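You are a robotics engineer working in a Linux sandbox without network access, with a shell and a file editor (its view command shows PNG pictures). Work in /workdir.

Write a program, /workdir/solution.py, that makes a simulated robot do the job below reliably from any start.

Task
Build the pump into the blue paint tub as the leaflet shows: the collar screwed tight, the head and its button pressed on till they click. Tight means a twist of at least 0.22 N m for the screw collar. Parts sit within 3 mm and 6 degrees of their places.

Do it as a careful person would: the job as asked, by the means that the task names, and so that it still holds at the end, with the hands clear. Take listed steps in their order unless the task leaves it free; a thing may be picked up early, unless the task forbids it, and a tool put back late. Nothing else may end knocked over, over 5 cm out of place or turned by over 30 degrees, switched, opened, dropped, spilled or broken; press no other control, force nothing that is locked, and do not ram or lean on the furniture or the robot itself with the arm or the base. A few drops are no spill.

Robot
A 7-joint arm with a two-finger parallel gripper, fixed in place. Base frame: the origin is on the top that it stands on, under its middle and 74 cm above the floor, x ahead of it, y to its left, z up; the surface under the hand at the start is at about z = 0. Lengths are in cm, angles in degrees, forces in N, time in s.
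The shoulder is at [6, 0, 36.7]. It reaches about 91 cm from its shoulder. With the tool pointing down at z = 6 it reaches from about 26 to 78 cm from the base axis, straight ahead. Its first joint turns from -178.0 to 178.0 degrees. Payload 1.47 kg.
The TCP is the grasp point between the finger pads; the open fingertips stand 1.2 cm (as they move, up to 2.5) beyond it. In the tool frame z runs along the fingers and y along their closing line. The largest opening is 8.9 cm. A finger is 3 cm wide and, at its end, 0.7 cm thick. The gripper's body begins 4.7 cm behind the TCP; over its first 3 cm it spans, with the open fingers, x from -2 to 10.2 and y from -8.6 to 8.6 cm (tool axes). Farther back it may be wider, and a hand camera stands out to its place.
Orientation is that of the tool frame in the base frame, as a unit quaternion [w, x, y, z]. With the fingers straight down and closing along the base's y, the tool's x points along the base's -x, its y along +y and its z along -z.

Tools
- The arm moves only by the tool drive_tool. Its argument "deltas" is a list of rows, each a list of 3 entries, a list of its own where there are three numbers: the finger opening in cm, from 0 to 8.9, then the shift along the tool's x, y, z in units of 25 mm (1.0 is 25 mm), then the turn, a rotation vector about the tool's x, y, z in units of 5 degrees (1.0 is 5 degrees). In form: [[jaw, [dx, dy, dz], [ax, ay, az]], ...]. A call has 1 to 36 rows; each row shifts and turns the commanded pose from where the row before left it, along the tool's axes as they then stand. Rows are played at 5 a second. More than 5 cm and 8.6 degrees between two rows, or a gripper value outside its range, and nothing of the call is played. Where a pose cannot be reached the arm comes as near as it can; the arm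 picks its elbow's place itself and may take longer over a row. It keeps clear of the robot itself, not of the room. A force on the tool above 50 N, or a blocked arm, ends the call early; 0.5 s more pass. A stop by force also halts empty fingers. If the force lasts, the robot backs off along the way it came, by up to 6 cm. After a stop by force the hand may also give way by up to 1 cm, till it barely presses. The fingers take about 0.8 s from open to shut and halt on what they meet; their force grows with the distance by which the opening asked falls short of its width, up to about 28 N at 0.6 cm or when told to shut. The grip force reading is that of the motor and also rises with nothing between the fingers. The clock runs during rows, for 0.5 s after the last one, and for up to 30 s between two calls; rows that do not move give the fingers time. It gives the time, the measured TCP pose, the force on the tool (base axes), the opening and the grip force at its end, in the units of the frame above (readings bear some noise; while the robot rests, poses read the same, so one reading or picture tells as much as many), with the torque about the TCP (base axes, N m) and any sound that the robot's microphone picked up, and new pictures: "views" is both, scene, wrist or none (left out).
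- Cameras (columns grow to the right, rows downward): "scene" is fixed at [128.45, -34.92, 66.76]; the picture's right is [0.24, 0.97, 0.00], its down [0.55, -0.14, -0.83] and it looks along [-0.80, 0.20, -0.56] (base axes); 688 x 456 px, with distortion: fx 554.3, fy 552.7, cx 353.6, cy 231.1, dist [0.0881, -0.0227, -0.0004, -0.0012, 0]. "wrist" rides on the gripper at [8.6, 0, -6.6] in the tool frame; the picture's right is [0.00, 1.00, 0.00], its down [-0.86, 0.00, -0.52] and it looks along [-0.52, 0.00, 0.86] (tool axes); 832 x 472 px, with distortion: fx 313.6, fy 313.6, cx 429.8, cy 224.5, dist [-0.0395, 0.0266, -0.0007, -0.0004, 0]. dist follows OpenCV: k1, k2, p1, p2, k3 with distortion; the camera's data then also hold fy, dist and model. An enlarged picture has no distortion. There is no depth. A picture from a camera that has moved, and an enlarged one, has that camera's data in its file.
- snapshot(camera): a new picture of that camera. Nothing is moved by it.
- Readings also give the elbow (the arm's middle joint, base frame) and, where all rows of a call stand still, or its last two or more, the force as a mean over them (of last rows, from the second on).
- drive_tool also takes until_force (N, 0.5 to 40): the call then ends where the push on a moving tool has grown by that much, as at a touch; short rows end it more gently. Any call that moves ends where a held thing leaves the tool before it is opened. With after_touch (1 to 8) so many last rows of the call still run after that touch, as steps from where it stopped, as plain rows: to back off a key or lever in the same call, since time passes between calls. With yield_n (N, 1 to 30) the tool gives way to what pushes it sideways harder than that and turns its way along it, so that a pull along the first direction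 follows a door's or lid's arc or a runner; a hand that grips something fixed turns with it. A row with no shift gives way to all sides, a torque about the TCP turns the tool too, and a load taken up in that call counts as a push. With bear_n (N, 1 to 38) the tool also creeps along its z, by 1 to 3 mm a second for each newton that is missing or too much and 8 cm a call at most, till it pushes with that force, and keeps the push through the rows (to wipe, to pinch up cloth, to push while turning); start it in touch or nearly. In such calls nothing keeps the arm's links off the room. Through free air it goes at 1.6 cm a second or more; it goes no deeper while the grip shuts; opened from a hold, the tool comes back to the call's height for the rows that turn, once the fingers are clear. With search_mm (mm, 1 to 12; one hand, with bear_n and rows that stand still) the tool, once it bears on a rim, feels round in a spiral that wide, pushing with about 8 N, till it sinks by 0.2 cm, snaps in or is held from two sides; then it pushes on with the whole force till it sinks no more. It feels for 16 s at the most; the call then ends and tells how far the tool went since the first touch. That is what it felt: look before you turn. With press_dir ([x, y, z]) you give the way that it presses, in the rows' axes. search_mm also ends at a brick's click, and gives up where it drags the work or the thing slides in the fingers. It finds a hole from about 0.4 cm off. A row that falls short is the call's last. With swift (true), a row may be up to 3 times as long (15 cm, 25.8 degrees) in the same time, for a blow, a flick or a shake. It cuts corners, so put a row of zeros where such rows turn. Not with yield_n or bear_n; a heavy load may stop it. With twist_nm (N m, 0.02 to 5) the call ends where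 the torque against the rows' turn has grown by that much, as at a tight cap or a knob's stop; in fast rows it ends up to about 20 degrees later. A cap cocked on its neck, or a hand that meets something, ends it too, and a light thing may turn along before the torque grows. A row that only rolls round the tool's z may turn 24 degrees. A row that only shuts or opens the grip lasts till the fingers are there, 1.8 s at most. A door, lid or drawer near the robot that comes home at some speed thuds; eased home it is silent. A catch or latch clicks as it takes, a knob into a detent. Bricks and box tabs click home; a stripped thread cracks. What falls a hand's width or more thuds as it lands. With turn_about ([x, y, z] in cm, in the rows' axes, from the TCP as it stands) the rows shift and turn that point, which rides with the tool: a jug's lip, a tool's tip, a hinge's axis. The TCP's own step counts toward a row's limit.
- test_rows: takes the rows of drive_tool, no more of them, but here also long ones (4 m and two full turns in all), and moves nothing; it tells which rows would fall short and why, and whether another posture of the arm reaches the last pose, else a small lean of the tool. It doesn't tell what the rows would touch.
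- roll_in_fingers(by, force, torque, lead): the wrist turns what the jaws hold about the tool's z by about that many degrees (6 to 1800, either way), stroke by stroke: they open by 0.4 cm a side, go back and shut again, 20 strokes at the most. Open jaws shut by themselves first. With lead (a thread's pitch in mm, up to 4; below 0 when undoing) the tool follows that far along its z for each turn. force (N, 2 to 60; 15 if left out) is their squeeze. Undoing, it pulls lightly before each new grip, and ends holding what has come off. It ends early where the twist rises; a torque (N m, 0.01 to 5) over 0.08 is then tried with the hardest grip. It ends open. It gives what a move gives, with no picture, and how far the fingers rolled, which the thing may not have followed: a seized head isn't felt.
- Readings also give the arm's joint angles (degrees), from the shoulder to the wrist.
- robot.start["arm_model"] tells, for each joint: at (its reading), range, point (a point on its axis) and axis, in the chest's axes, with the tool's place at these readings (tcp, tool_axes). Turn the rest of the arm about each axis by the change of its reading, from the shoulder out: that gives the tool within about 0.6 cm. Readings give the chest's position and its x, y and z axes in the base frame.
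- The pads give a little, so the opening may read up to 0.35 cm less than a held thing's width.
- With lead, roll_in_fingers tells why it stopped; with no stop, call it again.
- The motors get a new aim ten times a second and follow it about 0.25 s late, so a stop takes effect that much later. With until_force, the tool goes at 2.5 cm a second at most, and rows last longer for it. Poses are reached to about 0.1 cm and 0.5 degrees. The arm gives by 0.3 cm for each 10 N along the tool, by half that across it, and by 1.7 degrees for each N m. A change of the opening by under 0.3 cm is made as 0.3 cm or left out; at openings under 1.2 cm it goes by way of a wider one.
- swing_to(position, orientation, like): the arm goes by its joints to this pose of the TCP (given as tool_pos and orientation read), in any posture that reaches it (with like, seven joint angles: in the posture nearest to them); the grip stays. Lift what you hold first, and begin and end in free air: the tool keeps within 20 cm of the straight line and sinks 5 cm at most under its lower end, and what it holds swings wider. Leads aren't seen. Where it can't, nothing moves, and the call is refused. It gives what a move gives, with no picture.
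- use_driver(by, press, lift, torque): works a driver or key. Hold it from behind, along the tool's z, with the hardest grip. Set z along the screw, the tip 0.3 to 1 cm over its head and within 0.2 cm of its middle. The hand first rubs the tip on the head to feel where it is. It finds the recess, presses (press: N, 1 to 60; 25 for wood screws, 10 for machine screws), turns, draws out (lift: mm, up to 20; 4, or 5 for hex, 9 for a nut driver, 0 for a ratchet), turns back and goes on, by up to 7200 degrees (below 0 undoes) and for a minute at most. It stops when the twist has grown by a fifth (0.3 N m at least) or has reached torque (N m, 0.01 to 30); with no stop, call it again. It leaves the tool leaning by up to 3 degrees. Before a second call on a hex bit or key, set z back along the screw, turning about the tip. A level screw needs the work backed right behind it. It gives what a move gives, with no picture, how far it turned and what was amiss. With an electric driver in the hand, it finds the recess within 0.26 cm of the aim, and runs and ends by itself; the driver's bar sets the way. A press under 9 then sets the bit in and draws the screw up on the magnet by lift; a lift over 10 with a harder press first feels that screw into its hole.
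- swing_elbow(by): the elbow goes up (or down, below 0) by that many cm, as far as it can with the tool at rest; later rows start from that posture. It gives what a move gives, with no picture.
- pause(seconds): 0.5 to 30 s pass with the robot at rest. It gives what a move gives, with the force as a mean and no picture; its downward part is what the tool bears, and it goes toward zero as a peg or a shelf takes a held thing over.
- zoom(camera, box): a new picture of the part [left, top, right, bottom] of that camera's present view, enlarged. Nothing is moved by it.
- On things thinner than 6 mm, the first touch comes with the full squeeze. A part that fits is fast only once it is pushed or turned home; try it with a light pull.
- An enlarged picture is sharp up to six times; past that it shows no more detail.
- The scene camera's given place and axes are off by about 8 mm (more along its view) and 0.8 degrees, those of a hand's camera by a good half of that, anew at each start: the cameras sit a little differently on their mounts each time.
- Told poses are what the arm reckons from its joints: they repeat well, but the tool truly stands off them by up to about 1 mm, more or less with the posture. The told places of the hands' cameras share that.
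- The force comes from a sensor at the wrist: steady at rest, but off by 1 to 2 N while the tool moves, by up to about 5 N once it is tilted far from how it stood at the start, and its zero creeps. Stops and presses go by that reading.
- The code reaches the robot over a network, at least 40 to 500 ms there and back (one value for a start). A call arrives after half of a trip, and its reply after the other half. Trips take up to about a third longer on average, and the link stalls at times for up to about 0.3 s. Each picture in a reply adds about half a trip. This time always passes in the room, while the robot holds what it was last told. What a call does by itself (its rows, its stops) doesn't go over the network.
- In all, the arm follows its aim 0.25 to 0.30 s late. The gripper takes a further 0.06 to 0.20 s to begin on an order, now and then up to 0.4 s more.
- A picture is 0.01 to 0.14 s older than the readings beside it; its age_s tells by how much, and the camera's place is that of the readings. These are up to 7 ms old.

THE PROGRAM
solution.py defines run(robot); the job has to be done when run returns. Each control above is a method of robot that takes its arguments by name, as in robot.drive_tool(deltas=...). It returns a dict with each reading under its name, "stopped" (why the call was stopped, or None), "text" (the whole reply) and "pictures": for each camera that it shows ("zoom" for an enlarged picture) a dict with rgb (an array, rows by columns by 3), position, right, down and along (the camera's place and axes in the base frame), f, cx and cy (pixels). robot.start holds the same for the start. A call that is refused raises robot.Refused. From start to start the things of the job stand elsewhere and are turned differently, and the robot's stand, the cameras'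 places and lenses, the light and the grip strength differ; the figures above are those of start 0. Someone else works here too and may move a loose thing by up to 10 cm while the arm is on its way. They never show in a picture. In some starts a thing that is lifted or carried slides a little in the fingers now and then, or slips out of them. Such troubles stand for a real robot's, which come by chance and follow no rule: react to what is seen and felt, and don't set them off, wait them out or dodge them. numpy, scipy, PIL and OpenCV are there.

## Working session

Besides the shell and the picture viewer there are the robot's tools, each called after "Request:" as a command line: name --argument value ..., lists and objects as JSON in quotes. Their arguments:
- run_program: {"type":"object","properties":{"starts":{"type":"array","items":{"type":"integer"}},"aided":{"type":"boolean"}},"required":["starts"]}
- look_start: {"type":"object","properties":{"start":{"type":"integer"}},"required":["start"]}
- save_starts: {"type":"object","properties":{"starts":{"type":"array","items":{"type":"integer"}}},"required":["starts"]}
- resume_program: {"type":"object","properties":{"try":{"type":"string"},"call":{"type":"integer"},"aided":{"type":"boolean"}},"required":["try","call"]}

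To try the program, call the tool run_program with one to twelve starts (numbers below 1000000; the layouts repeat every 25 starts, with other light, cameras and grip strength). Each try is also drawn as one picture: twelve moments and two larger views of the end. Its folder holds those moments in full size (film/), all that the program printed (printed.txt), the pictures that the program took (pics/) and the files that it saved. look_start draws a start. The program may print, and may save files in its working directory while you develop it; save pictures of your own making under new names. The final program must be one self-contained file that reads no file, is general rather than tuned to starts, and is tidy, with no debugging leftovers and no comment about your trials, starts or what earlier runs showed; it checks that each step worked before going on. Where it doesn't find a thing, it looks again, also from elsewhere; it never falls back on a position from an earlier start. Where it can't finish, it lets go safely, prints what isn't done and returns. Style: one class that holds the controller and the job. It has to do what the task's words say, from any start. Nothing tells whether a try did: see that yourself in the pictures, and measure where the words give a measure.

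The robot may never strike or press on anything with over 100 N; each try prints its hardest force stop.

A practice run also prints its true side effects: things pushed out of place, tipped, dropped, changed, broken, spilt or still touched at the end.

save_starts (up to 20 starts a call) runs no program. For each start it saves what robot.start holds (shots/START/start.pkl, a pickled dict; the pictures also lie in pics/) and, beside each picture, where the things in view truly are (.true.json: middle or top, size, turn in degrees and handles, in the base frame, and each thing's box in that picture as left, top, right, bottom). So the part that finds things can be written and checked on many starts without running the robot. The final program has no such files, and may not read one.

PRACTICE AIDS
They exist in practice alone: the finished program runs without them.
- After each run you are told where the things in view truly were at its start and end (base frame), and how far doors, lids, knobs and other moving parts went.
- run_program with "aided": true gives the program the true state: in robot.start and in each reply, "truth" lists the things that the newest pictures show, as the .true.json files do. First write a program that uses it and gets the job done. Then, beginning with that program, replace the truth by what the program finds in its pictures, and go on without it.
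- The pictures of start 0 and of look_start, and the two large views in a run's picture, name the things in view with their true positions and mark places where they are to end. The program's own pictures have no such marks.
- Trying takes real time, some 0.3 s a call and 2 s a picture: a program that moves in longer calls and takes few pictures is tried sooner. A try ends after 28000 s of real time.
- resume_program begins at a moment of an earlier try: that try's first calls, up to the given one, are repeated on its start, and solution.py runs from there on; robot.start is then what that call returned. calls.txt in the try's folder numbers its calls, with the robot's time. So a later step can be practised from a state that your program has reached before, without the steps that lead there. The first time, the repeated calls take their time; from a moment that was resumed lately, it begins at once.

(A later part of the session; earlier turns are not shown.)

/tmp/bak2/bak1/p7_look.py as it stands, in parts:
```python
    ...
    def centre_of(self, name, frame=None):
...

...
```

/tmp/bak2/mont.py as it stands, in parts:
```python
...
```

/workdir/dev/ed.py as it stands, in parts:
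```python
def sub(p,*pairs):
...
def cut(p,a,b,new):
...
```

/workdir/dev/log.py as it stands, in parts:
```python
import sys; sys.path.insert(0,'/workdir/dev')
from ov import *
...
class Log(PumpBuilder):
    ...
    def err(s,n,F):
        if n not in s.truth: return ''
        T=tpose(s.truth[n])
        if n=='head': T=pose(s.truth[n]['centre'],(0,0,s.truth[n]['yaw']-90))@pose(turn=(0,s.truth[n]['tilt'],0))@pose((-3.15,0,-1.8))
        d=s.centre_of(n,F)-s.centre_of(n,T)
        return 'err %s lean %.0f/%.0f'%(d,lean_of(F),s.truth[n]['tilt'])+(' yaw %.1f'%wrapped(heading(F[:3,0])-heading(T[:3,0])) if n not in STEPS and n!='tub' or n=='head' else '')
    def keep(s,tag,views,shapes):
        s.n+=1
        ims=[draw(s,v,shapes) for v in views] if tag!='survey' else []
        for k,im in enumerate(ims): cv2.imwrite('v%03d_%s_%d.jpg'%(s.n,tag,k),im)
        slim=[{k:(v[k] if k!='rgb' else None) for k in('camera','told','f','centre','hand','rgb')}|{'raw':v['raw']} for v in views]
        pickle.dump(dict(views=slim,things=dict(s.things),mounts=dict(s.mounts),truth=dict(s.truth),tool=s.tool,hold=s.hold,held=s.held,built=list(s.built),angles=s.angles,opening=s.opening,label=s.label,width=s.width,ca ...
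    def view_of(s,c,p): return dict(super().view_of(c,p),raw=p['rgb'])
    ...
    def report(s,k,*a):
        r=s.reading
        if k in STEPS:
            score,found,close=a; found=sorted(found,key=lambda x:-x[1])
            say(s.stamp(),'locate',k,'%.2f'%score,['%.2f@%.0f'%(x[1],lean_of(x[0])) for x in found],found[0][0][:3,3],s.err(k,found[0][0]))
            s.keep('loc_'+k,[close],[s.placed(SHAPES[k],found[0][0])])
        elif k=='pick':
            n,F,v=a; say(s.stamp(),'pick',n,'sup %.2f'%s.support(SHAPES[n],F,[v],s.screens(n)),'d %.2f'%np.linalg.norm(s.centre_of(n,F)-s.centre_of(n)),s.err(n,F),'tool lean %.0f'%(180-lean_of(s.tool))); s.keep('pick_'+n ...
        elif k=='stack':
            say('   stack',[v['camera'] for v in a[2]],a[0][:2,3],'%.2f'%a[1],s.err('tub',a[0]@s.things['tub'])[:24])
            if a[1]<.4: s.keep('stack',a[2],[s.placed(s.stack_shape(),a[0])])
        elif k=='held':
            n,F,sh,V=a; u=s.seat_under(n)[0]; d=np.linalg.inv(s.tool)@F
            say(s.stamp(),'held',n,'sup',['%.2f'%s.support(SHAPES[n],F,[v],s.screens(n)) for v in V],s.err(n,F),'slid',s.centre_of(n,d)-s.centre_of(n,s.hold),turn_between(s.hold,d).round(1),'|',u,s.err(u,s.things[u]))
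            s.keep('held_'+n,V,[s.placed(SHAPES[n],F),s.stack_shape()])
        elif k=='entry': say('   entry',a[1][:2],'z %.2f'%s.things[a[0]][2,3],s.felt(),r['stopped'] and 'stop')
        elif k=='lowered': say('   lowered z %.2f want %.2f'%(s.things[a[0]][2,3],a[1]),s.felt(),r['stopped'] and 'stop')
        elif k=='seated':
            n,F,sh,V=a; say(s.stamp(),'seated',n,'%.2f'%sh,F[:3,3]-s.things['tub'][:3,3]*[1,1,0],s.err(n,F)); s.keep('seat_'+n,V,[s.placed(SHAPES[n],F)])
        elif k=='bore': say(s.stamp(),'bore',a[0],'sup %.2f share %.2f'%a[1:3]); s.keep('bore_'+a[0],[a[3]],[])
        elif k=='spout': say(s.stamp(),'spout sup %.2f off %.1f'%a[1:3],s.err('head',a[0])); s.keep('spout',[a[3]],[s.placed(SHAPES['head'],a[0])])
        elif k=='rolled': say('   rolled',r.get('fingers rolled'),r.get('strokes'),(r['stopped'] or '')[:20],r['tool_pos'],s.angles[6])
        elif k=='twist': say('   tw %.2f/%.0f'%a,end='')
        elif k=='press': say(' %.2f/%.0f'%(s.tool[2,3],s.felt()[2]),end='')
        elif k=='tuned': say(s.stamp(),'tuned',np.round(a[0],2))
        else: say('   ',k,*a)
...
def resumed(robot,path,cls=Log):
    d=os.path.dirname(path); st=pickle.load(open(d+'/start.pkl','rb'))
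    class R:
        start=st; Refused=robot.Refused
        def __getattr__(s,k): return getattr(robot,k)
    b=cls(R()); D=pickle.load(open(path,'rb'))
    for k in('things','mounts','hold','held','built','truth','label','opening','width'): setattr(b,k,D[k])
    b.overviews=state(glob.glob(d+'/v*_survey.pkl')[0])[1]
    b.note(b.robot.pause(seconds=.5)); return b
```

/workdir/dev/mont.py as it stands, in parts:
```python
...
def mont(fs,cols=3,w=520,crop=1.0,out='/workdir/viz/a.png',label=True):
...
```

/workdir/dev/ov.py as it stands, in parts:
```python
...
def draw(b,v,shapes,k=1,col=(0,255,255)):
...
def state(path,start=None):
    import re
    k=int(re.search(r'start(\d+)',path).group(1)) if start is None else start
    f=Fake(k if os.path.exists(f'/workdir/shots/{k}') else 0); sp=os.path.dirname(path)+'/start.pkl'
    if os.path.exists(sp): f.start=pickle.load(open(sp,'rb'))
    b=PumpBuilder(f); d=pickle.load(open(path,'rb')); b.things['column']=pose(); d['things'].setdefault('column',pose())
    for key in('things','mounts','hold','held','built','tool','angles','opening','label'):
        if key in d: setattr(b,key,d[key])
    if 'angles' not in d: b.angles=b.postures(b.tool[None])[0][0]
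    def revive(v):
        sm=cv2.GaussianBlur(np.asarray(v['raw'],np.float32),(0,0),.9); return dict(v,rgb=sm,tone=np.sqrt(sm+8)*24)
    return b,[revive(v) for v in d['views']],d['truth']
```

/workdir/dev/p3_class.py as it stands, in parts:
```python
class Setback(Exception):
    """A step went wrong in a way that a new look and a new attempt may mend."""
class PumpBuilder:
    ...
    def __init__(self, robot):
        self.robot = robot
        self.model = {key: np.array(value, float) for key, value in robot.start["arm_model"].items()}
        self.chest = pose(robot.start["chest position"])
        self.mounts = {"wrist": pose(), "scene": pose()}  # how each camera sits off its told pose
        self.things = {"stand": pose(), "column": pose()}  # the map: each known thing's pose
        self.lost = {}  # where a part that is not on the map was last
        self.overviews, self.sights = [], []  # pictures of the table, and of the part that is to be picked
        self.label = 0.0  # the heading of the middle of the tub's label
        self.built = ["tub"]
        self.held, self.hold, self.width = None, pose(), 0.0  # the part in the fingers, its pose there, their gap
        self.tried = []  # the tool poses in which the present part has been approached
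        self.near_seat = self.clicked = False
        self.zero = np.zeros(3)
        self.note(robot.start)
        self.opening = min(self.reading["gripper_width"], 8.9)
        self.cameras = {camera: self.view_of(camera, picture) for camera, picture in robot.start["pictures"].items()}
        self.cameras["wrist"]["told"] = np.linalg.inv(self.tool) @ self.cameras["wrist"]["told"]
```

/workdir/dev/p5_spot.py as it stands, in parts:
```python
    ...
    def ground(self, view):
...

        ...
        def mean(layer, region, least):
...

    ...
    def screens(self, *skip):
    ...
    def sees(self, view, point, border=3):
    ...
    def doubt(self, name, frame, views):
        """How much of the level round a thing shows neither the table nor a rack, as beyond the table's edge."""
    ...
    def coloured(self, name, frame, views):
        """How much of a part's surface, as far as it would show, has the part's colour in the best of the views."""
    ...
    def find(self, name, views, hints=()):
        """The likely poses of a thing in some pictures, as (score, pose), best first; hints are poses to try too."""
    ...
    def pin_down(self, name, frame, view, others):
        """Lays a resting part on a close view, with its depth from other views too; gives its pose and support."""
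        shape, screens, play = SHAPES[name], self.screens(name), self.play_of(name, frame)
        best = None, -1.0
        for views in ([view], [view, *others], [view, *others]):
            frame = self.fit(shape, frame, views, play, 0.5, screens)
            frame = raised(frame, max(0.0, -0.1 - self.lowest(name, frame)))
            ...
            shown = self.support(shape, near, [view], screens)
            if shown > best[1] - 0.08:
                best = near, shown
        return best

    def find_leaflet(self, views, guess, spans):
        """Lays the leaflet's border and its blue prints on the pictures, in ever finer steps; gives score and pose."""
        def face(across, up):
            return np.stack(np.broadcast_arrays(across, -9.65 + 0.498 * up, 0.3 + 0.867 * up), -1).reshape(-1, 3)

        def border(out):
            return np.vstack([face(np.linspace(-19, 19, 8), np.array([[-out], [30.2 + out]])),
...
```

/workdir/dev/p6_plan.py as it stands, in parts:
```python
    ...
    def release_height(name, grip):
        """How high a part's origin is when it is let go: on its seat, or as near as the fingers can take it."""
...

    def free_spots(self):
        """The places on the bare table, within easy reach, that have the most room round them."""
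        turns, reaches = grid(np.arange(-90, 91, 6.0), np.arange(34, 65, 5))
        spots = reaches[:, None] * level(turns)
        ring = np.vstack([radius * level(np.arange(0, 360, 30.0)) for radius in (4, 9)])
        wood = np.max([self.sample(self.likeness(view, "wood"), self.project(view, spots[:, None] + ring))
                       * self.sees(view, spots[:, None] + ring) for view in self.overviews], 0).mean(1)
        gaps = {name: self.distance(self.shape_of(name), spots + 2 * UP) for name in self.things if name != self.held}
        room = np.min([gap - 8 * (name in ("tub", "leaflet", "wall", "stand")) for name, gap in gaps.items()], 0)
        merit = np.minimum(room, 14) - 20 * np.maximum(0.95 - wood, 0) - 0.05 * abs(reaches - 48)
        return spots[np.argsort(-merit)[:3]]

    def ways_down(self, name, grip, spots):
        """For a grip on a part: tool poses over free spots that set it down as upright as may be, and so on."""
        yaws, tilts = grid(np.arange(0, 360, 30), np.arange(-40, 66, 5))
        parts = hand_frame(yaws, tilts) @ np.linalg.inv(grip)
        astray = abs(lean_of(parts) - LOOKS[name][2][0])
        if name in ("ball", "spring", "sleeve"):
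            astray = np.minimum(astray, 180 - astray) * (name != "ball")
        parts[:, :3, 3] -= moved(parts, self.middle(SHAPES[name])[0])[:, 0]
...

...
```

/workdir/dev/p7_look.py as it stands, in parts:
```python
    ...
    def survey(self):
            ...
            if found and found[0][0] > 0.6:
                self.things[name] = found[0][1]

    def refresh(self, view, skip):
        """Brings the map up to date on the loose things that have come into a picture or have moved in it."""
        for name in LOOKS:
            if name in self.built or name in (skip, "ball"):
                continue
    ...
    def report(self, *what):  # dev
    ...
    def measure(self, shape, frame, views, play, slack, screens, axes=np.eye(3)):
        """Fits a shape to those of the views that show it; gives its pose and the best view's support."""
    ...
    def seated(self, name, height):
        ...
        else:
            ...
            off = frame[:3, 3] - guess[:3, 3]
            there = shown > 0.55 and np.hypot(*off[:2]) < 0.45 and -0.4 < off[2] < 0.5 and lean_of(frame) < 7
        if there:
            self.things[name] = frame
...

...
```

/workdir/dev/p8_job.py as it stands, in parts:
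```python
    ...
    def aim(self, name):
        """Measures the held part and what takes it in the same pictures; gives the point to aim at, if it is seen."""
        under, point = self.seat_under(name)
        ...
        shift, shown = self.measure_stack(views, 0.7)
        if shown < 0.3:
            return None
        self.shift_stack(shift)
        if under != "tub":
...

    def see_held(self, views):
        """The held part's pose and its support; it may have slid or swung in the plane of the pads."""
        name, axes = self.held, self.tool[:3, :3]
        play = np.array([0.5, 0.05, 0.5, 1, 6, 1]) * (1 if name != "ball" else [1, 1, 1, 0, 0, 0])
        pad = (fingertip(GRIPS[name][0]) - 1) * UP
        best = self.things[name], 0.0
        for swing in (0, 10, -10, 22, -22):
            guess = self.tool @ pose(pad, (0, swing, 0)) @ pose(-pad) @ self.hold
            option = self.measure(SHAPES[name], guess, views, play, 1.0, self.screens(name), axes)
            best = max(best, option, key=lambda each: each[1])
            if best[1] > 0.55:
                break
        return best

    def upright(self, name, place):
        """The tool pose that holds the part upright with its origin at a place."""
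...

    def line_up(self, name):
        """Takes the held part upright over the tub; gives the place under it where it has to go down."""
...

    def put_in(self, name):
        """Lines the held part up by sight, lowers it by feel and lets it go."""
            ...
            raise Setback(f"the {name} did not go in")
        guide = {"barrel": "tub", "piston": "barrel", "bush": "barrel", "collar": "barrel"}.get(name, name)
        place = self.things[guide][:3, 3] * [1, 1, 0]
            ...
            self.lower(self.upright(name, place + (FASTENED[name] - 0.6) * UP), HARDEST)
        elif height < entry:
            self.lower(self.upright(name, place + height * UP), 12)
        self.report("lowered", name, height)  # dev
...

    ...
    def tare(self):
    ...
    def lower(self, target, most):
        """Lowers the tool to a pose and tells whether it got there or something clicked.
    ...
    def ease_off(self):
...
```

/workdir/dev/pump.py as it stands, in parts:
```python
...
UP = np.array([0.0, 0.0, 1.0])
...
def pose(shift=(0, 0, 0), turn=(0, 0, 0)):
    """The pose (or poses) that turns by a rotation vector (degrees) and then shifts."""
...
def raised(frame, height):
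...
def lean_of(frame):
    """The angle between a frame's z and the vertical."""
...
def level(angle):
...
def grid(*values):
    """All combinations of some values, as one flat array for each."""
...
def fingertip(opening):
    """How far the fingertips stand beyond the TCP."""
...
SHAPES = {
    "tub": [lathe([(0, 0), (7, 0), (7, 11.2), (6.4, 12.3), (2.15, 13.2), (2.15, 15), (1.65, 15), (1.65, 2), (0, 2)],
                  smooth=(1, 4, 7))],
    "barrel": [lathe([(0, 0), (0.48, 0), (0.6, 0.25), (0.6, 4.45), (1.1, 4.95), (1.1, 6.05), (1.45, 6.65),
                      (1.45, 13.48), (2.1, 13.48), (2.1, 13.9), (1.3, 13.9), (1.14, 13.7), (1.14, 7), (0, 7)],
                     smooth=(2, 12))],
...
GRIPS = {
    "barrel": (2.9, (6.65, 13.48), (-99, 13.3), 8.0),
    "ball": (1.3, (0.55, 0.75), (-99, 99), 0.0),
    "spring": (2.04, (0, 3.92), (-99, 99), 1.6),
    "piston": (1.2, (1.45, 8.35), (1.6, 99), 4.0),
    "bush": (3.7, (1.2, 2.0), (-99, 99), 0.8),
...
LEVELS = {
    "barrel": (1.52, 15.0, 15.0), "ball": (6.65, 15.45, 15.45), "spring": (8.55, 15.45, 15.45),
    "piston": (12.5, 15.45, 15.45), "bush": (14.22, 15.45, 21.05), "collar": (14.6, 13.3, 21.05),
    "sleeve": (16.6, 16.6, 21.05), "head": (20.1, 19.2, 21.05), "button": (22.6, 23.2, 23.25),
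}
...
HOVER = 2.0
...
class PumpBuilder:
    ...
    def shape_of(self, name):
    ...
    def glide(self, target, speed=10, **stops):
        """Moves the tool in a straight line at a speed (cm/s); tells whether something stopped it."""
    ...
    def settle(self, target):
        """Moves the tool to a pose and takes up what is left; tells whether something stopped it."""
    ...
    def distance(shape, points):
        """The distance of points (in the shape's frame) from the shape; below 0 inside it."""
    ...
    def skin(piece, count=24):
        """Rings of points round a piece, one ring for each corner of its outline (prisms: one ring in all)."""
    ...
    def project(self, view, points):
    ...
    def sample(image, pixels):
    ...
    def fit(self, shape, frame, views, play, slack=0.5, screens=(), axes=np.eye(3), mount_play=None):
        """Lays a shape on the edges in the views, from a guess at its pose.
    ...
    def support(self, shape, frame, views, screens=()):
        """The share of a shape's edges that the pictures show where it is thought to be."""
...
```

```bash
cd /workdir/runs; grep -v '^   stack' 018_start27/log.txt | sed -n 3,100p | cut -c1-190
```

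```text
    tub err [ 0.08 -0.12  0.03] lean 0/0
[34|50|114|v2] == barrel
[41|86|141|v3] locate barrel 1.27 ['0.88@84'] [41.69 40.51  0.79] err [ 0.1  -0.11 -0.03] lean 84/85
   plan barrel direct  NONE 0.2s
   plan barrel REGRASP  lean 100 [0.   1.56 6.39] 3.8s
[45|96|152|v5] pick barrel sup 0.78 d 0.04 err [ 0.12 -0.11  0.  ] lean 84/85 tool lean 15
[55|111|164|v6] FORCED DROP barrel lift [42. 41.  7.]
[61|121|172|v6] !! setback: the barrel slipped in the fingers or out of them
[62|122|172|v6] == barrel
[75|140|192|v7] locate barrel 0.48 ['0.87@85', '0.21@79'] [40.59 40.07  0.74] err [ 0.01 -0.06 -0.1 ] lean 85/85
   plan barrel direct  NONE 0.2s
   plan barrel REGRASP  lean 80 [0.   1.46 6.66] 2.7s
[79|152|204|v9] pick barrel sup 0.79 d 0.06 err [ 0.03 -0.04 -0.04] lean 84/85 tool lean 5
[101|187|240|v10] locate barrel 0.80 ['0.59@90', '0.58@90', '0.17@87'] [68.71  0.2   2.1 ] err [0.15 0.16 0.55] lean 90/91
   plan barrel direct  lean 80 [ 0.    0.86 10.61] 0.6s
[105|196|247|v12] pick barrel sup 0.39 d 0.66 err [ 0.05 -0.49  0.59] lean 91/91 tool lean 10
[105|196|247|v13] !! setback: the barrel is no longer where it was
[106|200|250|v13] == barrel
[113|210|263|v14] locate barrel 0.79 ['0.57@87', '0.53@91', '0.30@86'] [68.64 -0.23  1.31] err [ 0.02 -0.27  0.16] lean 87/91
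   plan barrel direct  lean 70 [ 0.    1.09 11.36] 0.6s
[117|219|269|v16] pick barrel sup 0.46 d 0.48 err [ 0.08 -0.11  0.6 ] lean 91/91 tool lean 17
[131|238|285|v17] held barrel sup ['0.74', '0.93'] err [-0.05 -0.01 -0.01] lean 1/1 slid [-0.11 -0.06  0.71] [ 0.1 -1.1 -0.3] | tub err [ 0.07 -0.12  0.03] lean 0/0
   entry [0. 0.] z 14.24 [-0.1  0.1  0. ] None
   lowered z 6.00 want 6.03 [0.1 0.  0.2] None
[144|255|300|v18] seated barrel 0.96 [-0.04  0.05  1.49] err [ 0.01 -0.06 -0.06] lean 0/0
[144|255|300|v19] == ball
[152|267|310|v20] locate ball 0.72 ['0.83@0'] [31.4  19.09 -0.1 ] err [ 0.1  -0.11 -0.15] lean 0/0
   plan ball direct  lean 10 [-0.22 -0.81  2.98] 0.4s
[156|272|313|v22] pick ball sup 0.83 d 0.03 err [ 0.07 -0.12 -0.15] lean 0/0 tool lean 10
[176|296|333|v23] held ball sup ['0.42', '0.39'] err [-0.    0.08 -0.06] lean 10/11 slid [ 0.06  0.03 -0.08] [-0. 10. -0.] | barrel err [ 0.08 -0.11 -0.01] lean 0/0
[181|300|339|v24] held ball sup ['0.44', '0.12'] err [-0.12  0.07 -0.15] lean 0/15 slid [-0.05  0.03  0.1 ] [-0.  0. -0.] | barrel err [ 0.13 -0.14  0.  ] lean 0/0
   entry [0. 0.] z 15.39 [0.  0.  0.1] None
   lowered z 15.39 want 15.39 [0.  0.  0.1] None
[194|316|354|v25] bore ball sup 0.97 share 0.25
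[194|316|354|v26] == spring
[201|324|363|v27] locate spring 1.02 ['0.75@0', '0.57@92', '0.55@97'] [51.43 37.36 -0.  ] err [ 0.03 -0.04 -0.  ] lean 0/0
   plan spring direct  lean 0 [0.   0.   4.11] 0.9s
[205|331|370|v29] pick spring sup 0.70 d 0.06 err [ 0.09 -0.04  0.  ] lean 0/0 tool lean 0
[216|347|384|v30] FORCED DROP spring swing [43. 23. 24.]
[220|353|389|v30] !! setback: the spring slipped in the fingers or out of them
[222|359|393|v30] == spring
[226|362|396|v31] bore spring sup 0.97 share 0.09
   NOT SEATED 8.55
[233|370|404|v32] bore spring sup 0.97 share 0.09
   NOT SEATED 8.55
[240|377|411|v33] bore spring sup 0.97 share 0.09
   NOT SEATED 8.55
[246|384|420|v34] locate spring 0.97 ['0.52@91', '0.46@0', '0.45@87'] [32.81 12.82  1.06] err [-0.19 -0.74 -0.08] lean 91/90
   plan spring direct  lean 90 [-0.   -1.71  3.1 ] 0.6s
[250|393|428|v36] pick spring sup 0.50 d 0.78 err [-0.14  0.03 -0.12] lean 88/90 tool lean 1
[271|418|454|v37] held spring sup ['0.81', '0.67'] err [-0.01 -0.06  0.04] lean 0/178 slid [0.27 0.02 0.  ] [-0.  -0.1  0.7] | barrel err [ 0.08 -0.09 -0.03] lean 0/0
   entry [0. 0.] z 14.68 [0.1 0.1 0.1] None
   lowered z 14.35 want 14.36 [-0.1  0.2  0.1] None
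[286|437|473|v38] bore spring sup 0.97 share 0.25
[286|437|473|v39] == piston
[293|445|482|v40] locate piston 1.04 ['0.79@0', '0.43@89', '0.40@92'] [37.24 36.48 -0.03] err [ 0.04 -0.12 -0.08] lean 0/0
   plan piston direct  lean 0 [0.  0.  6.5] 0.9s
[297|453|489|v42] pick piston sup 0.90 d 0.04 err [ 0.05 -0.1  -0.1 ] lean 0/0 tool lean 0
[314|475|508|v43] FORCED DROP piston over [42. 24. 17.]
[318|475|517|v43] held piston sup ['0.35', '0.47'] err [ 0.45 -0.19  1.53] lean 1/0 slid [0.52 0.03 0.45] [-0.3  1.5  0. ] | barrel err [ 0.04 -0.07 -0.  ] lean 0/0
 22.41/-24 22.31/-24 22.31/-22 22.32/-20 22.32/-18 22.32/-14 22.31/-14 22.30/-12 22.30/-10 22.30/-9 22.30/-8 22.30/-4 22.30/-3 22.29/-2 22.29/0 22.29/2 22.29/5 22.29/7 22.29/8 22.29/9 22.28/
 22.29/2 22.29/4 22.26/6 22.25/7 22.25/9 22.25/12 22.25/14   entry [0.15 0.  ] z 15.28 [-3.2 -1.2 14. ] None
 22.22/3 22.22/5 22.22/6 22.22/10 22.22/11 22.21/13 22.20/14   entry [0.   0.15] z 15.23 [-2.9 -1.4 14.5] None
 22.23/3 22.22/5 22.22/7 22.22/10 22.22/12 22.22/14 22.20/16   entry [-0.15  0.  ] z 15.23 [-2.3 -1.5 15.7] None
 22.21/3 22.18/4 22.17/9 22.17/10 22.17/12 22.18/13 22.18/15   entry [-0.   -0.15] z 15.21 [-1.6 -0.5 14.7] None
 22.19/3 22.19/5 22.19/6 22.19/10 22.18/12 22.18/13 22.18/15   entry [0.26 0.15] z 15.21 [-1.7 -1.4 14.7] None
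 22.19/3 22.19/5 22.19/7 22.19/10 22.21/11 22.20/13 22.20/15   entry [0.  0.3] z 15.23 [-1.8 -1.8 14.6] None
 22.19/3 22.19/5 22.19/5 22.19/9 22.18/11 22.20/13 22.20/14 22.20/16   entry [-0.26  0.15] z 15.23 [-1.7 -1.5 15.7] None
 22.21/3 22.20/5 22.20/6 22.19/9 22.18/11 22.19/13 22.19/14   entry [-0.26 -0.15] z 15.22 [-1.  -0.7 14.1] None
 22.18/3 22.17/5 22.16/7 22.15/10 22.14/12 22.12/14 22.12/15   entry [-0.  -0.3] z 15.15 [-0.9 -0.6 15.1] None
 22.10/2 22.09/4 22.10/5 22.08/9 22.06/11 22.02/12 22.01/12 22.00/14   entry [ 0.26 -0.15] z 15.03 [-0.2 -1.6 14.5] None
[500|719|940|v44] !! setback: the piston did not go in
[506|735|951|v44] == piston
[513|744|961|v45] locate piston 1.17 ['0.89@0', '0.48@93', '0.39@88'] [60.11  0.1  -0.05] err [ 0.01 -0.1  -0.1 ] lean 0/0
   plan piston direct  lean 0 [0.  0.  6.5] 0.7s
[517|750|966|v47] pick piston sup 0.91 d 0.05 err [-0.   -0.14 -0.12] lean 0/0 tool lean 0
[536|772|988|v48] held piston sup ['0.55', '0.68'] err [ 0.11 -0.01 -0.02] lean 1/1 slid [ 0.02  0.05 -0.11] [-0.4  0.1 -0. ] | barrel err [ 0.09 -0.07  0.  ] lean 0/0
   entry [0. 0.] z 14.64 [ 0.1 -0.1  0. ] None
   lowered z 12.50 want 12.50 [-0.1 -0.1  0.9] None
[547|785|1003|v49] seated piston 0.93 [ 0.01 -0.06 12.52] err [ 0.1  -0.11 -0.03] lean 0/0
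[547|785|1003|v50] == bush
[555|794|1013|v51] locate bush 1.34 ['0.94@0', '0.38@51', '0.29@49'] [63.1  28.01  0.76] err [-0.   -0.09 -0.04] lean 0/0
   plan bush direct  lean 0 [-0.48 -0.13  3.28] 0.3s
[559|801|1018|v53] pick bush sup 0.87 d 0.02 err [ 0.02 -0.08 -0.03] lean 0/0 tool lean 0
[571|819|1034|v54] FORCED DROP bush swing [42. 22. 29.]
   MOVED collar [18.9, 11.2, 1.5] [17.7, 11.3, 1.5] -15.0 -10.0 574
[575|825|1040|v54] !! setback: the bush slipped in the fingers or out of them
[577|831|1043|v54] == bush
[580|831|1046|v55] seated bush 0.36 [ 0.22 -0.17 13.83] err [27.56 30.62 13.42] lean 5/54
   NOT SEATED 14.22
[586|835|1051|v56] seated bush 0.38 [ 0.14 -0.08 13.79] err [27.49 30.78 13.38] lean 3/54
   NOT SEATED 14.22
[592|839|1056|v57] seated bush 0.35 [ 0.02 -0.07 13.73] err [27.35 30.82 13.33] lean 5/54
   NOT SEATED 14.22
[620|882|1097|v58] locate bush 1.30 ['0.89@55', '0.22@0', '0.15@180'] [17.7  -7.31  0.88] err [ 0.02 -0.08  0.06] lean 55/54
   plan bush direct  NONE 0.1s
   plan bush REGRASP  NONE 0.1s
   plan bush direct cramped NONE 0.2s
```

```bash
cd /workdir/runs; grep -v '^   stack' 018_start27/log.txt | sed -n 101,128p | cut -c1-170; echo; grep -v '^   stack' 018_start12/log.txt | sed -n 4,24p | cut -c1-170; echo; grep -v '^   stack' 018_start8/log.txt | grep -A4 FORCED | cut -c1-170; grep -h 'locate' 018_start8/log.txt | cut -c1-150
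```

```text
   plan bush REGRASP cramped NONE 0.3s
   plan bush direct  NONE 0.1s
   plan bush REGRASP cramped NONE 0.2s
[620|882|1097|v61] !! setback: the bush can't be gripped where it lies
[620|882|1097|v61] == bush
[627|896|1111|v62] locate bush 1.37 ['0.90@55', '0.20@0', '0.16@180'] [17.78 -7.24  1.01] err [ 0.1  -0.01  0.18] lean 55/54
   plan bush direct  NONE 0.1s
   plan bush REGRASP  NONE 0.1s
   plan bush direct cramped NONE 0.2s
   plan bush REGRASP cramped lean 120 [-0.24  1.82  1.44] 0.5s
[631|903|1118|v64] pick bush sup 0.96 d 0.11 err [ 0.04 -0.04  0.1 ] lean 54/54 tool lean 68
   REFUSED swing_to it found no way there; nothing moved [ 42.  46. -42. 140.  15.  75. 163.] [ -20.   40.   -0.   78.   59.   95. -142.] [66.  1. 33.]
[650|934|1147|v65] locate bush 1.33 ['0.93@55', '0.20@0', '0.16@180'] [58.48 -6.46  0.83] err [ 0.07 -0.1   0.01] lean 55/55
   plan bush direct  lean 40 [0.   0.32 3.64] 0.6s
[656|946|1157|v67] pick bush sup 0.94 d 0.07 err [ 0.01 -0.1  -0.03] lean 55/55 tool lean 15
[676|970|1181|v68] held bush sup ['0.47', '0.86'] err [ 0.05 -0.02  0.  ] lean 0/0 slid [0.07 0.06 0.07] [0.  0.2 0. ] | piston err [ 0.12 -0.11 -0.01] lean 1/0
   entry [0. 0.] z 20.25 [-0.1 -0.1  0. ] None
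   lowered z 14.90 want 14.88 [ 0.1  0.1 -0.1] None
[687|985|1199|v69] seated bush 0.93 [-0.06  0.   14.21] err [ 0.02 -0.06  0.01] lean 0/0
[687|985|1199|v70] == collar
[694|995|1210|v71] locate collar 1.39 ['0.90@0', '0.62@180', '0.22@94'] [17.8  11.16 -0.03] err [ 0.1  -0.14 -0.03] lean 0/0
   plan collar direct  lean 30 [-0.1  0.   3.5] 0.4s
[698|1002|1216|v73] pick collar sup 0.92 d 0.03 err [ 0.08 -0.14 -0.03] lean 0/0 tool lean 30
[713|1024|1240|v74] FORCED DROP collar over [46. 23. 23.]
[717|1024|1248|v74] held collar sup ['0.21', '0.14'] err [-101.47    7.77   96.74] lean 6/90 slid [-0.55  0.   -0.73] [ 0.1  6.2 -0.1] | piston err [ 0.09 -0.03 -0.04] le
[717|1024|1248|v75] !! setback: the collar was not seen in the fingers
[719|1035|1255|v75] == collar
[722|1035|1258|v76] seated collar 0.15 [ 0.03  0.05 13.67] err [-175.02 -143.33   86.47] lean 2/90

[37|55|120|v2] == barrel
[44|95|150|v3] locate barrel 1.28 ['0.86@84', '0.31@86'] [38.71 -2.4   0.72] err [ 0.   -0.02 -0.08] lean 84/85
   plan barrel direct  lean 70 [ 0.    1.09 11.41] 0.7s
[48|103|157|v5] pick barrel sup 0.85 d 0.05 err [-0.03 -0.02 -0.05] lean 85/85 tool lean 14
   STOPPED drive_tool stopped in row 5: the held thing left the tool; the commanded pose is now the measured one [34.89, -12.92, 8.97] [0.0, -0.1, -0.2]
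[58|117|168|v6] !! setback: the barrel slipped in the fingers or out of them
[59|119|169|v6] == barrel
[66|129|183|v7] locate barrel 1.22 ['0.90@85', '0.90@85', '0.26@88'] [40.16 -3.33  0.77] err [ 0.04 -0.03 -0.08] lean 85/85
   plan barrel direct  lean 70 [ 0.    1.29 10.41] 0.5s
[70|139|191|v9] pick barrel sup 0.86 d 0.06 err [ 0.03 -0.04 -0.02] lean 84/85 tool lean 15
[80|155|207|v10] FORCED DROP barrel over [58. -7. 17.]
[84|155|214|v10] held barrel sup ['0.30', '0.14'] err [  6.54 -12.54  22.98] lean 27/85 slid [ 0.31  0.14 -2.34] [-0.1 27.2 -1. ] | tub err [ 0.12  0.01 -0.01] lean 0/0
[84|155|214|v11] !! setback: the barrel was not seen in the fingers
[86|167|219|v11] == barrel
[89|167|222|v12] seated barrel 0.52 [-0.01  0.11  1.39] err [  7.08 -14.88   6.84] lean 2/85
   NOT SEATED 1.52
[95|172|227|v13] seated barrel 0.43 [ 0.06 -0.43  1.16] err [  7.04 -14.97   6.6 ] lean 2/85
   NOT SEATED 1.52
[101|176|233|v14] seated barrel 0.52 [-0.01  0.11  1.4 ] err [  7.08 -14.88   6.84] lean 2/85
   NOT SEATED 1.52
[108|190|248|v15] locate barrel 1.28 ['0.92@85', '0.29@86'] [48.58  1.78  0.76] err [ 0.11  0.06 -0.1 ] lean 85/85

[65|120|164|v6] FORCED DROP barrel over [ 57. -17.  17.]
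[69|120|171|v6] held barrel sup ['0.31', '0.11'] err [-12.3   23.85  22.17] lean 12/85 slid [ 0.06 -0.03  0.59] [-0.9 11.9 -1.2] | tub err [-0.01  0.02  0.03] lean 0/0
[70|128|173|v7] !! setback: the barrel slipped in the fingers or out of them
[71|129|174|v7] == barrel
[74|129|176|v8] seated barrel 0.41 [-0.05  0.34  1.16] err [-12.41  24.58   6.61] lean 2/85
--
[209|312|345|v28] FORCED DROP spring over [ 57. -15.  17.]
[213|312|352|v28] held spring sup ['0.17', '0.21'] err [14.52 -9.51 18.89] lean 14/90 slid [-0.31  0.01 -0.45] [ 0.1 13.9  0. ] | barrel err [ 0.04  0.09 -0.01] lean 0/0
[213|312|352|v29] !! setback: the spring was not seen in the fingers
[215|323|356|v29] == spring
[219|327|360|v30] bore spring sup 0.96 share 0.08
--
[306|443|476|v42] FORCED DROP piston swing [ 54. -16.  25.]
[310|450|482|v42] !! setback: the piston slipped in the fingers or out of them
[311|451|482|v42] == piston
[314|451|485|v43] seated piston 0.24 [-0.14 -0.3  12.48] err [22.81 -6.38 15.84] lean 1/94
   NOT SEATED 12.5
--
[399|560|573|v56] FORCED DROP bush swing [ 66. -31.  28.]
[403|567|577|v56] !! setback: the bush slipped in the fingers or out of them
[404|568|578|v56] == bush
[407|568|580|v57] seated bush 0.31 [ 0.13  0.07 14.3 ] err [ -8.79  14.02 -13.5 ] lean 1/4
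   NOT SEATED 14.22
[42|85|131|v3] locate barrel 1.23 ['0.83@91', '0.82@91'] [38.5   1.59  2.5 ] err [0.01 0.04 0.11] lean 91/90
[98|157|206|v11] locate barrel 0.56 ['0.88@85', '0.29@88'] [ 68.11 -47.88   1.  ] err [-0.03  0.11  0.06] lean 85/85
[148|228|277|v19] locate ball 0.85 ['0.75@0', '0.75@0'] [27.57  3.12 -0.01] err [-0.03  0.02 -0.06] lean 0/0
[189|281|315|v25] locate spring 0.88 ['0.75@0', '0.58@89', '0.53@87'] [ 70.34 -25.07   0.84] err [0.04 0.13 0.04] lean 0/0
[245|358|392|v33] locate spring 0.99 ['0.83@95', '0.81@86', '0.73@89'] [43.9  -4.48  1.28] err [-0.04  0.01  0.1 ] lean 95/90
[291|419|455|v39] locate piston 1.37 ['0.85@0', '0.50@94', '0.32@92'] [35.03 16.6   0.05] err [ 0.03 -0.    0.  ] lean 0/0
[338|476|511|v46] locate piston 1.30 ['0.86@94', '0.66@96', '0.41@0'] [29.98 -9.13  1.28] err [0.01 0.04 0.11] lean 94/94
[384|536|558|v52] locate bush 1.21 ['0.94@0', '0.33@50', '0.27@49'] [ 73.8  -36.55   0.09] err [-0.    0.05  0.09] lean 0/0
[601|886|841|v62] locate bush 0.47 ['0.26@45', '0.07@180', '0.04@53'] [ 7.2  24.15  0.61] err [-59.21  54.26 -27.49] lean 45/4
```

```bash
cd /workdir/runs; python ../dev/mont.py 3 520 1 018_start27/v034_loc_spring_0.jpg 018_start27/v036_pick_spring_0.jpg 018_start8/v033_loc_spring_0.jpg 017_start0/v0??_loc_spring_0.jpg 017_start0/v0??_pick_spring_0.jpg 018_start27/v010_loc_barrel_0.jpg; grep -h 'spring' 017_start0/log.txt | cut -c1-150;  grep -h 'pick spring' 018_start8/log.txt | cut -c1-150
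```

```text
[115|170|268|v14] == spring
[122|179|280|v15] locate spring 0.96 ['0.82@87', '0.80@89', '0.50@0'] [33.77 -0.09  0.92] err [0.06 0.02 0.02] lean 87/90
   plan spring direct lean 80 [0.   1.79 3.56] 0.5s
[126|184|287|v17] pick spring sup 0.81 d 0.08 err [ 0.12 -0.03  0.05] lean 89/90 tool lean 7
[143|206|322|v18] held spring sup ['0.72', '0.00'] err [ 0.16  0.07 -0.3 ] lean 2/1 slid [-0.2   0.02 -0.05] [-0.  -1.9 -0.1] | barrel err [ 0.04 -0. 
[158|223|340|v19] bore spring sup 0.97 share 0.17
[193|290|322|v27] pick spring sup 0.77 d 0.12 err [-0.04  0.05  0.06] lean 0/0 tool lean 0
[249|364|398|v35] pick spring sup 0.81 d 0.06 err [-0.01  0.02  0.15] lean 86/90 tool lean 25
```

View /workdir/viz/a.png

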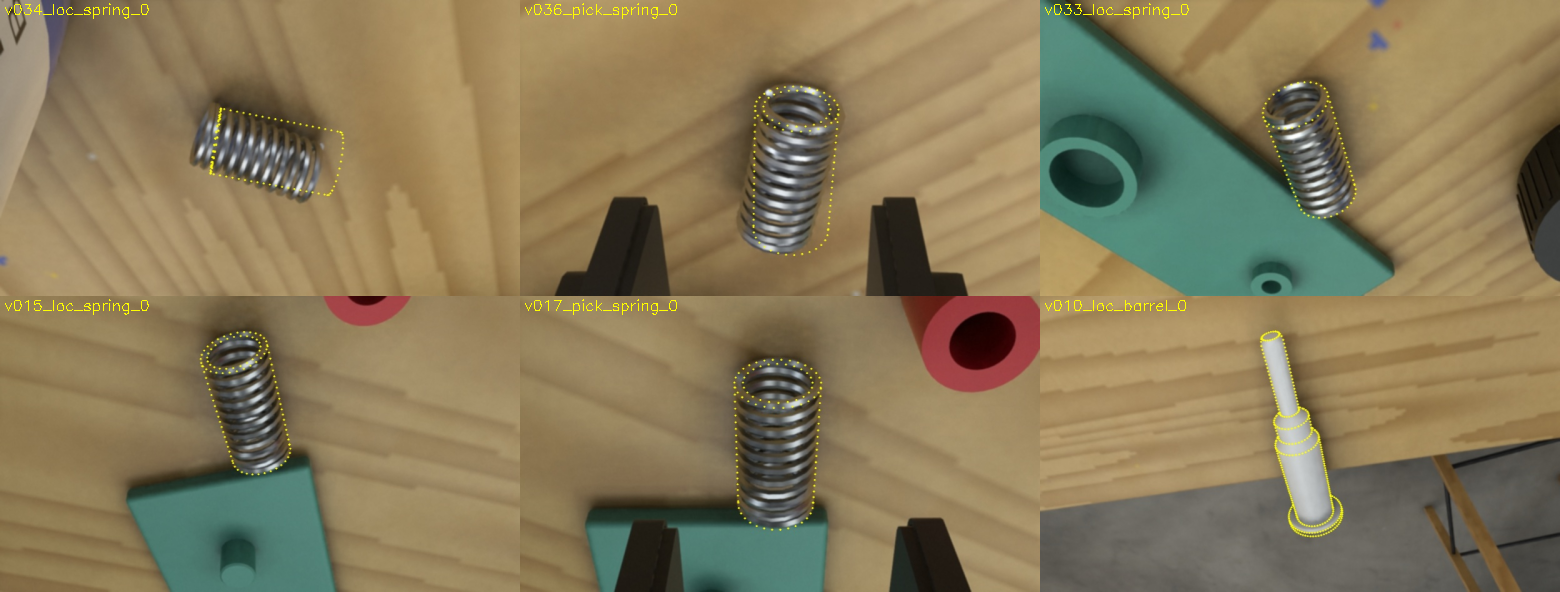

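```bash
cd /workdir/dev; cat > /tmp/e.py <<'E'
import sys; sys.path.insert(0,'/workdir/dev')
from ed import *
sub('p5_spot.py',('''                best = near, shown
        return best
''','''                best = near, shown
        if name == "spring" and best[1] < 0.72:  # its coils can be taken for its ends
            centre, shifts = self.centre_of(name, best[0]), np.linspace(-0.8, 0.8, 5)
            x, y, yaw = grid(shifts, shifts, [0, -7, 7] if play[5] else [0])
            for start in pose(centre + np.c_[x, y, 0 * x], np.outer(yaw, UP)) @ pose(-centre) @ best[0]:
                near = self.fit(shape, start, [view], np.minimum(play, [0.3, 0.3, 0.02, 1, 1, 4]), 0, screens)
                best = max(best, (near, self.support(shape, near, [view], screens)), key=lambda each: each[1])
        return best
'''))
sub('p7_look.py',('''            there = shown > 0.55 and np.hypot(*off[:2]) < 0.45 and -0.4 < off[2] < 0.5 and lean_of(frame) < 7
''','''            there = np.hypot(*off[:2]) < 0.45 and -0.4 < off[2] < 0.5 and lean_of(frame) < 7
            there = there and shown > 0.6 and self.coloured(name, frame, views) > 0.3
'''),
('''                self.things[name] = found[0][1]

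    def refresh''','''                self.things[name] = found[0][1]
        corners = [self.skin(piece, 8).reshape(-1, 3) for name in self.things for piece in self.shape_of(name)
                   if name not in ("stand", "column", "wall", "ball", "spring")]
        self.field = cv2.convexHull(np.vstack(corners)[:, :2].astype(np.float32))

    def refresh'''))
sub('p3_class.py',('''        self.label = 0.0''','''        self.field = None  # the outline round all that stood on the table at first
        self.label = 0.0'''))
cut('p6_plan.py','    def free_spots(self):','    def ways_down','''    def free_spots(self):
        """The places on the bare table, well inside its edges and within easy reach, that have the most room."""
        turns, reaches = grid(np.arange(-90, 91, 4.0), np.arange(30, 71, 2.5))
        spots = reaches[:, None] * level(turns)
        around = spots[:, None] + np.vstack([radius * level(np.arange(0, 360, 30.0)) for radius in (4, 8, 12)])
        table = np.max([self.sample(self.ground(view), self.project(view, around)) * self.sees(view, around)
                        for view in self.overviews], 0).mean(1)
        inside = np.array([cv2.pointPolygonTest(self.field, (x, y), True) for x, y, _ in spots])
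        gaps = {name: self.distance(self.shape_of(name), spots + 2 * UP) for name in self.things if name != self.held}
        room = np.min([gap - 5 * (name in ("tub", "leaflet", "wall", "stand")) for name, gap in gaps.items()], 0)
        merit = np.minimum(room, 12) - 30 * np.maximum(0.9 - table, 0) - np.maximum(3 - inside, 0)
        merit -= 0.05 * abs(reaches - 48)
        chosen = []
        for _ in range(3):
            chosen.append(spots[merit.argmax()])
            merit -= 3 * (np.linalg.norm(spots - chosen[-1], axis=1) < 6)
        return np.array(chosen)

''')
cut('p8_job.py','    def see_held(self, views):','    def upright(','''    def see_held(self, views):
        """The held part's pose and its support; it may have slid or swung in the plane of the pads."""
        name, axes = self.held, self.tool[:3, :3]
        play = np.array([0.5, 0.05, 0.5, 1, 6, 1]) * (1 if name != "ball" else [1, 1, 1, 0, 0, 0])
        pad = (fingertip(GRIPS[name][0]) - 1) * UP
        best = self.things[name], 0.0
        for slack, swing in itertools.product((1.0, 2.2), (0, 10, -10, 22, -22)) if name != "ball" else [(1.0, 0)]:
            guess = self.tool @ pose(pad, (0, swing, 0)) @ pose(-pad) @ self.hold
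            option = self.measure(SHAPES[name], guess, views, play, slack, self.screens(name), axes)
            best = max(best, option, key=lambda each: each[1])
            if best[1] > 0.6:
                break
        return best

''')
sub('p8_job.py',('''        if shown < 0.3:
            raise Setback(f"the {name} was not seen in the fingers")
''','''        if shown < (0.3 if name == "ball" else 0.45):
            return None
'''),
('''        """Measures the held part and what takes it in the same pictures; gives the point to aim at, if it is seen."""''',
'''        """Measures the held part and what takes it in the same pictures; gives the point to aim at if both are seen."""'''))
cut('p8_job.py','    def put_in(self, name):','        guide = {','''    def enter(self, name):
        """Lines the held part up by sight and lowers it by feel into the mouth of its place; tells if it went in."""
        place, top = self.line_up(name), LEVELS[name][2]
        self.settle(self.upright(name, place + (top + HOVER) * UP))
        entry = max(self.release_height(name, np.linalg.inv(self.hold)), top - 0.8)
        for offset in [0 * UP, *(0.22 * level(np.arange(0, 360, 90.0)))]:
            self.settle(self.upright(name, place + offset + (top + 0.4) * UP))
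            self.tare()
            self.lower(self.upright(name, place + offset + entry * UP), 14)
            self.report("entry", name, offset)  # dev
            if self.clicked or self.things[name][2, 3] < entry + 0.3:
                return True
            self.ease_off()
        self.glide(raised(self.tool, HOVER + 1), 6)
        return False

    def put_in(self, name):
        """Takes the held part down into its place and lets it go."""
        self.near_seat = True
        if not (self.enter(name) or self.enter(name)):
            raise Setback(f"the {name} did not go in")
        height, top = self.release_height(name, np.linalg.inv(self.hold)), LEVELS[name][2]
''')
sub('p8_job.py',('        elif height < entry:\n','        elif height < top - 0.8:\n'))
sub('log.py',("label=s.label,","label=s.label,field=s.field,"),("'label','opening','width'): setattr","'label','opening','width','field'): setattr"),
 ("'seated',n,'%.2f'%sh,","'seated',n,'%.2f/%.2f'%(sh,s.coloured(n,F,V)),"))
sub('ov.py',("'opening','label'):","'opening','label','field'):"))
E
python /tmp/e.py; cat > t29.py <<'E'
from ov import *
import re
for p in sorted(glob.glob('/workdir/runs/01[78]_*/v*_loc_spring.pkl')):
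    n='spring'; b,V,T=state(p); t=time.time()
    f=[b.pin_down(n,F,V[0],[]) for _,F in b.find(n,V)[:3]]
    if not f: print(p[14:],'none'); continue
    F,sh=max(f,key=lambda e:e[1]); d=b.centre_of(n,F)-T[n]['centre']
    print(p[14:-15],'%.2f'%sh,'doubt %.2f'%b.doubt(n,F,V),d.round(2) if abs(d).max()<3 else 'FALSE','%.0f/%.0f'%(lean_of(F),T[n]['tilt']),'%.1fs'%(time.time()-t),['%.2f'%e[1] for e in f])
E
cat > t30.py <<'E'
from ov import *
ims=[]
for p in sorted(glob.glob('/workdir/runs/01[78]_*/v001_survey.pkl')):
    b,V,T=state(p); b.overviews=V; s=b
    corners=[s.skin(piece,8).reshape(-1,3) for name in s.things for piece in s.shape_of(name) if name not in ("stand","column","wall","ball","spring")]
    b.field=cv2.convexHull(np.vstack(corners)[:,:2].astype(np.float32)); b.held='barrel'
    t=time.time(); sp=b.free_spots(); v=b.cameras['scene']; im=draw(b,v,[])
    cv2.polylines(im,[b.project(v,np.c_[b.field[:,0],0*b.field[:,0,0]]).astype(np.int32)],True,(0,0,255),1)
    for k,x in enumerate(sp): cv2.polylines(im,[b.project(v,x+3*level(np.arange(0,360,30.))).astype(np.int32)],True,(255,255,0) if k else (0,255,255),2)
    ims.append(im[100:,50:640]); print(p[14:27],sp[:,:2].round().tolist(),'%.2f'%(time.time()-t))
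mont(ims[:12],4,400)
E
export OMP_NUM_THREADS=1; python t30.py & python t29.py > /tmp/a.txt; wait; cat /tmp/a.txt
```

```text
017_start0/v0 [[42.0, -4.0], [38.0, -12.0], [52.0, -17.0]] 0.33
017_start10/v [[30.0, -17.0], [39.0, -27.0], [30.0, -17.0]] 0.32
017_start27/v [[27.0, 13.0], [31.0, 36.0], [14.0, 38.0]] 0.31
017_start28/v [[15.0, 40.0], [35.0, 32.0], [19.0, 35.0]] 0.37
017_start32/v [[35.0, 32.0], [41.0, 32.0], [48.0, 32.0]] 0.35
017_start34/v [[51.0, 13.0], [44.0, 11.0], [51.0, 13.0]] 0.37
017_start44/v [[45.0, -5.0], [52.0, -2.0], [45.0, -5.0]] 0.33
017_start5/v0 [[13.0, 46.0], [21.0, 48.0], [13.0, 46.0]] 0.38
018_start11/v [[43.0, -21.0], [39.0, -7.0], [40.0, -13.0]] 0.32
018_start12/v [[32.0, -13.0], [39.0, -10.0], [29.0, -7.0]] 0.31
018_start27/v [[27.0, 13.0], [31.0, 36.0], [14.0, 38.0]] 0.32
018_start6/v0 [[15.0, 34.0], [50.0, 34.0], [37.0, 21.0]] 0.32
018_start7/v0 [[35.0, 32.0], [48.0, 32.0], [41.0, 32.0]] 0.36
018_start8/v0 [[44.0, 18.0], [36.0, 9.0], [44.0, 18.0]] 0.32
017_start0/v015 0.81 doubt 0.00 [ 0.05 -0.02  0.02] 87/90 1.5s ['0.81', '0.78', '0.53']
017_start10/v015 0.42 doubt 0.08 FALSE 90/0 5.0s ['0.42', '0.41', '0.33']
017_start10/v016 0.31 doubt 0.40 FALSE 91/0 5.6s ['0.31', '0.24', '0.30']
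017_start10/v017 0.44 doubt 0.40 FALSE 89/0 6.2s ['0.42', '0.37', '0.44']
017_start10/v019 0.45 doubt 0.38 FALSE 89/0 6.2s ['0.45', '0.36', '0.41']
017_start10/v020 0.79 doubt 0.00 [ 0.29  0.12 -0.05] 0/0 4.0s ['0.79', '0.63', '0.65']
017_start28/v020 0.80 doubt 0.00 [ 0.03  0.08 -0.04] 0/0 4.1s ['0.80', '0.66', '0.60']
017_start32/v023 0.83 doubt 0.00 [-0.17  0.11 -0.03] 0/0 4.0s ['0.83', '0.64', '0.67']
017_start34/v030 0.80 doubt 0.00 [-0.05  0.05 -0.03] 0/0 3.9s ['0.80', '0.62', '0.61']
017_start44/v015 0.76 doubt 0.00 [-0.01  0.1  -0.06] 0/0 3.9s ['0.76', '0.52', '0.52']
017_start5/v016 0.82 doubt 0.00 [-0.05 -0.09 -0.04] 0/0 3.9s ['0.82', '0.60', '0.59']
018_start11/v015 0.86 doubt 0.00 [ 0.12 -0.14 -0.06] 0/0 4.1s ['0.86', '0.61', '0.59']
018_start11/v023 0.90 doubt 0.00 [ 0.19 -0.05 -0.07] 93/90 1.5s ['0.89', '0.90', '0.53']
018_start11/v026 0.81 doubt 0.00 [ 0.12 -0.15 -0.04] 0/0 4.2s ['0.81', '0.55', '0.59']
018_start11/v038 0.35 doubt 0.29 FALSE 90/0 4.5s ['0.35', '0.26', '0.14']
018_start11/v039 0.31 doubt 0.07 FALSE 90/0 5.8s ['0.31', '0.26', '0.30']
018_start11/v040 0.33 doubt 0.18 FALSE 89/0 4.7s ['0.27', '0.33', '0.18']
018_start11/v041 0.32 doubt 0.18 FALSE 93/0 5.0s ['0.31', '0.32', '0.19']
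018_start11/v043 0.35 doubt 0.29 FALSE 90/0 4.7s ['0.35', '0.26', '0.11']
018_start11/v044 0.34 doubt 0.07 FALSE 88/0 6.1s ['0.28', '0.34', '0.28']
018_start11/v045 0.34 doubt 0.18 FALSE 90/0 4.3s ['0.34', '0.31', '0.17']
018_start11/v046 0.36 doubt 0.18 FALSE 94/0 4.3s ['0.36', '0.34', '0.21']
018_start11/v048 0.35 doubt 0.29 FALSE 90/0 4.4s ['0.35', '0.26', '0.17']
018_start11/v049 0.29 doubt 0.06 FALSE 92/0 5.9s ['0.28', '0.27', '0.29']
018_start11/v050 0.32 doubt 0.15 FALSE 93/0 4.7s ['0.32', '0.32', '0.16']
018_start11/v051 0.37 doubt 0.04 FALSE 90/0 5.8s ['0.37', '0.35', '0.28']
018_start11/v052 0.37 doubt 0.15 FALSE 90/0 4.9s ['0.37', '0.35', '0.15']
018_start11/v054 0.36 doubt 0.29 FALSE 90/0 4.5s ['0.36', '0.26', '0.16']
018_start11/v055 0.28 doubt 0.01 FALSE 92/0 5.7s ['0.28', '0.27', '0.28']
018_start11/v056 0.35 doubt 0.16 FALSE 89/0 4.6s ['0.35', '0.34', '0.21']
018_start11/v057 0.30 doubt 0.13 FALSE 96/0 4.3s ['0.30', '0.27', '0.19']
018_start11/v059 0.34 doubt 0.29 FALSE 90/0 4.2s ['0.34', '0.26', '0.17']
018_start11/v060 0.28 doubt 0.07 FALSE 91/0 5.7s ['0.27', '0.28', '0.27']
018_start11/v061 0.32 doubt 0.16 FALSE 92/0 4.7s ['0.32', '0.31', '0.18']
018_start11/v062 0.36 doubt 0.23 FALSE 91/0 4.6s ['0.36', '0.32', '0.19']
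018_start12/v029 0.76 doubt 0.00 [ 0.11  0.11 -0.05] 0/0 4.0s ['0.76', '0.62', '0.62']
018_start12/v037 0.36 doubt 0.18 FALSE 90/90 5.8s ['0.29', '0.25', '0.36']
018_start12/v038 0.35 doubt 0.29 FALSE 90/90 4.4s ['0.35', '0.26', '0.12']
018_start12/v039 0.74 doubt 0.00 [ 0.02  0.01 -0.02] 85/90 2.9s ['0.74', '0.65', '0.55']
018_start12/v044 0.73 doubt 0.00 [-0.01  0.04 -0.06] 94/90 2.8s ['0.62', '0.73', '0.56']
018_start12/v049 0.74 doubt 0.00 [ 0.03 -0.02 -0.09] 88/90 1.3s ['0.74', '0.74', '0.50']
018_start12/v054 0.74 doubt 0.00 [-0.01  0.06 -0.01] 85/90 2.8s ['0.66', '0.74', '0.55']
018_start12/v059 0.61 doubt 0.00 [-0.06  0.06 -0.08] 91/90 4.5s ['0.61', '0.58', '0.51']
018_start12/v064 0.66 doubt 0.00 [ 0.   -0.01 -0.1 ] 90/90 4.6s ['0.66', '0.62', '0.53']
018_start27/v027 0.79 doubt 0.00 [ 0.02 -0.04 -0.05] 0/0 4.4s ['0.79', '0.58', '0.60']
018_start27/v034 0.66 doubt 0.00 [-0.15 -0.31 -0.08] 93/90 5.0s ['0.66', '0.41', '0.48']
018_start8/v025 0.76 doubt 0.00 [ 0.06  0.15 -0.03] 0/0 4.3s ['0.76', '0.55', '0.61']
018_start8/v033 0.83 doubt 0.00 [-0.1  -0.    0.07] 94/90 1.6s ['0.81', '0.83', '0.58']
```

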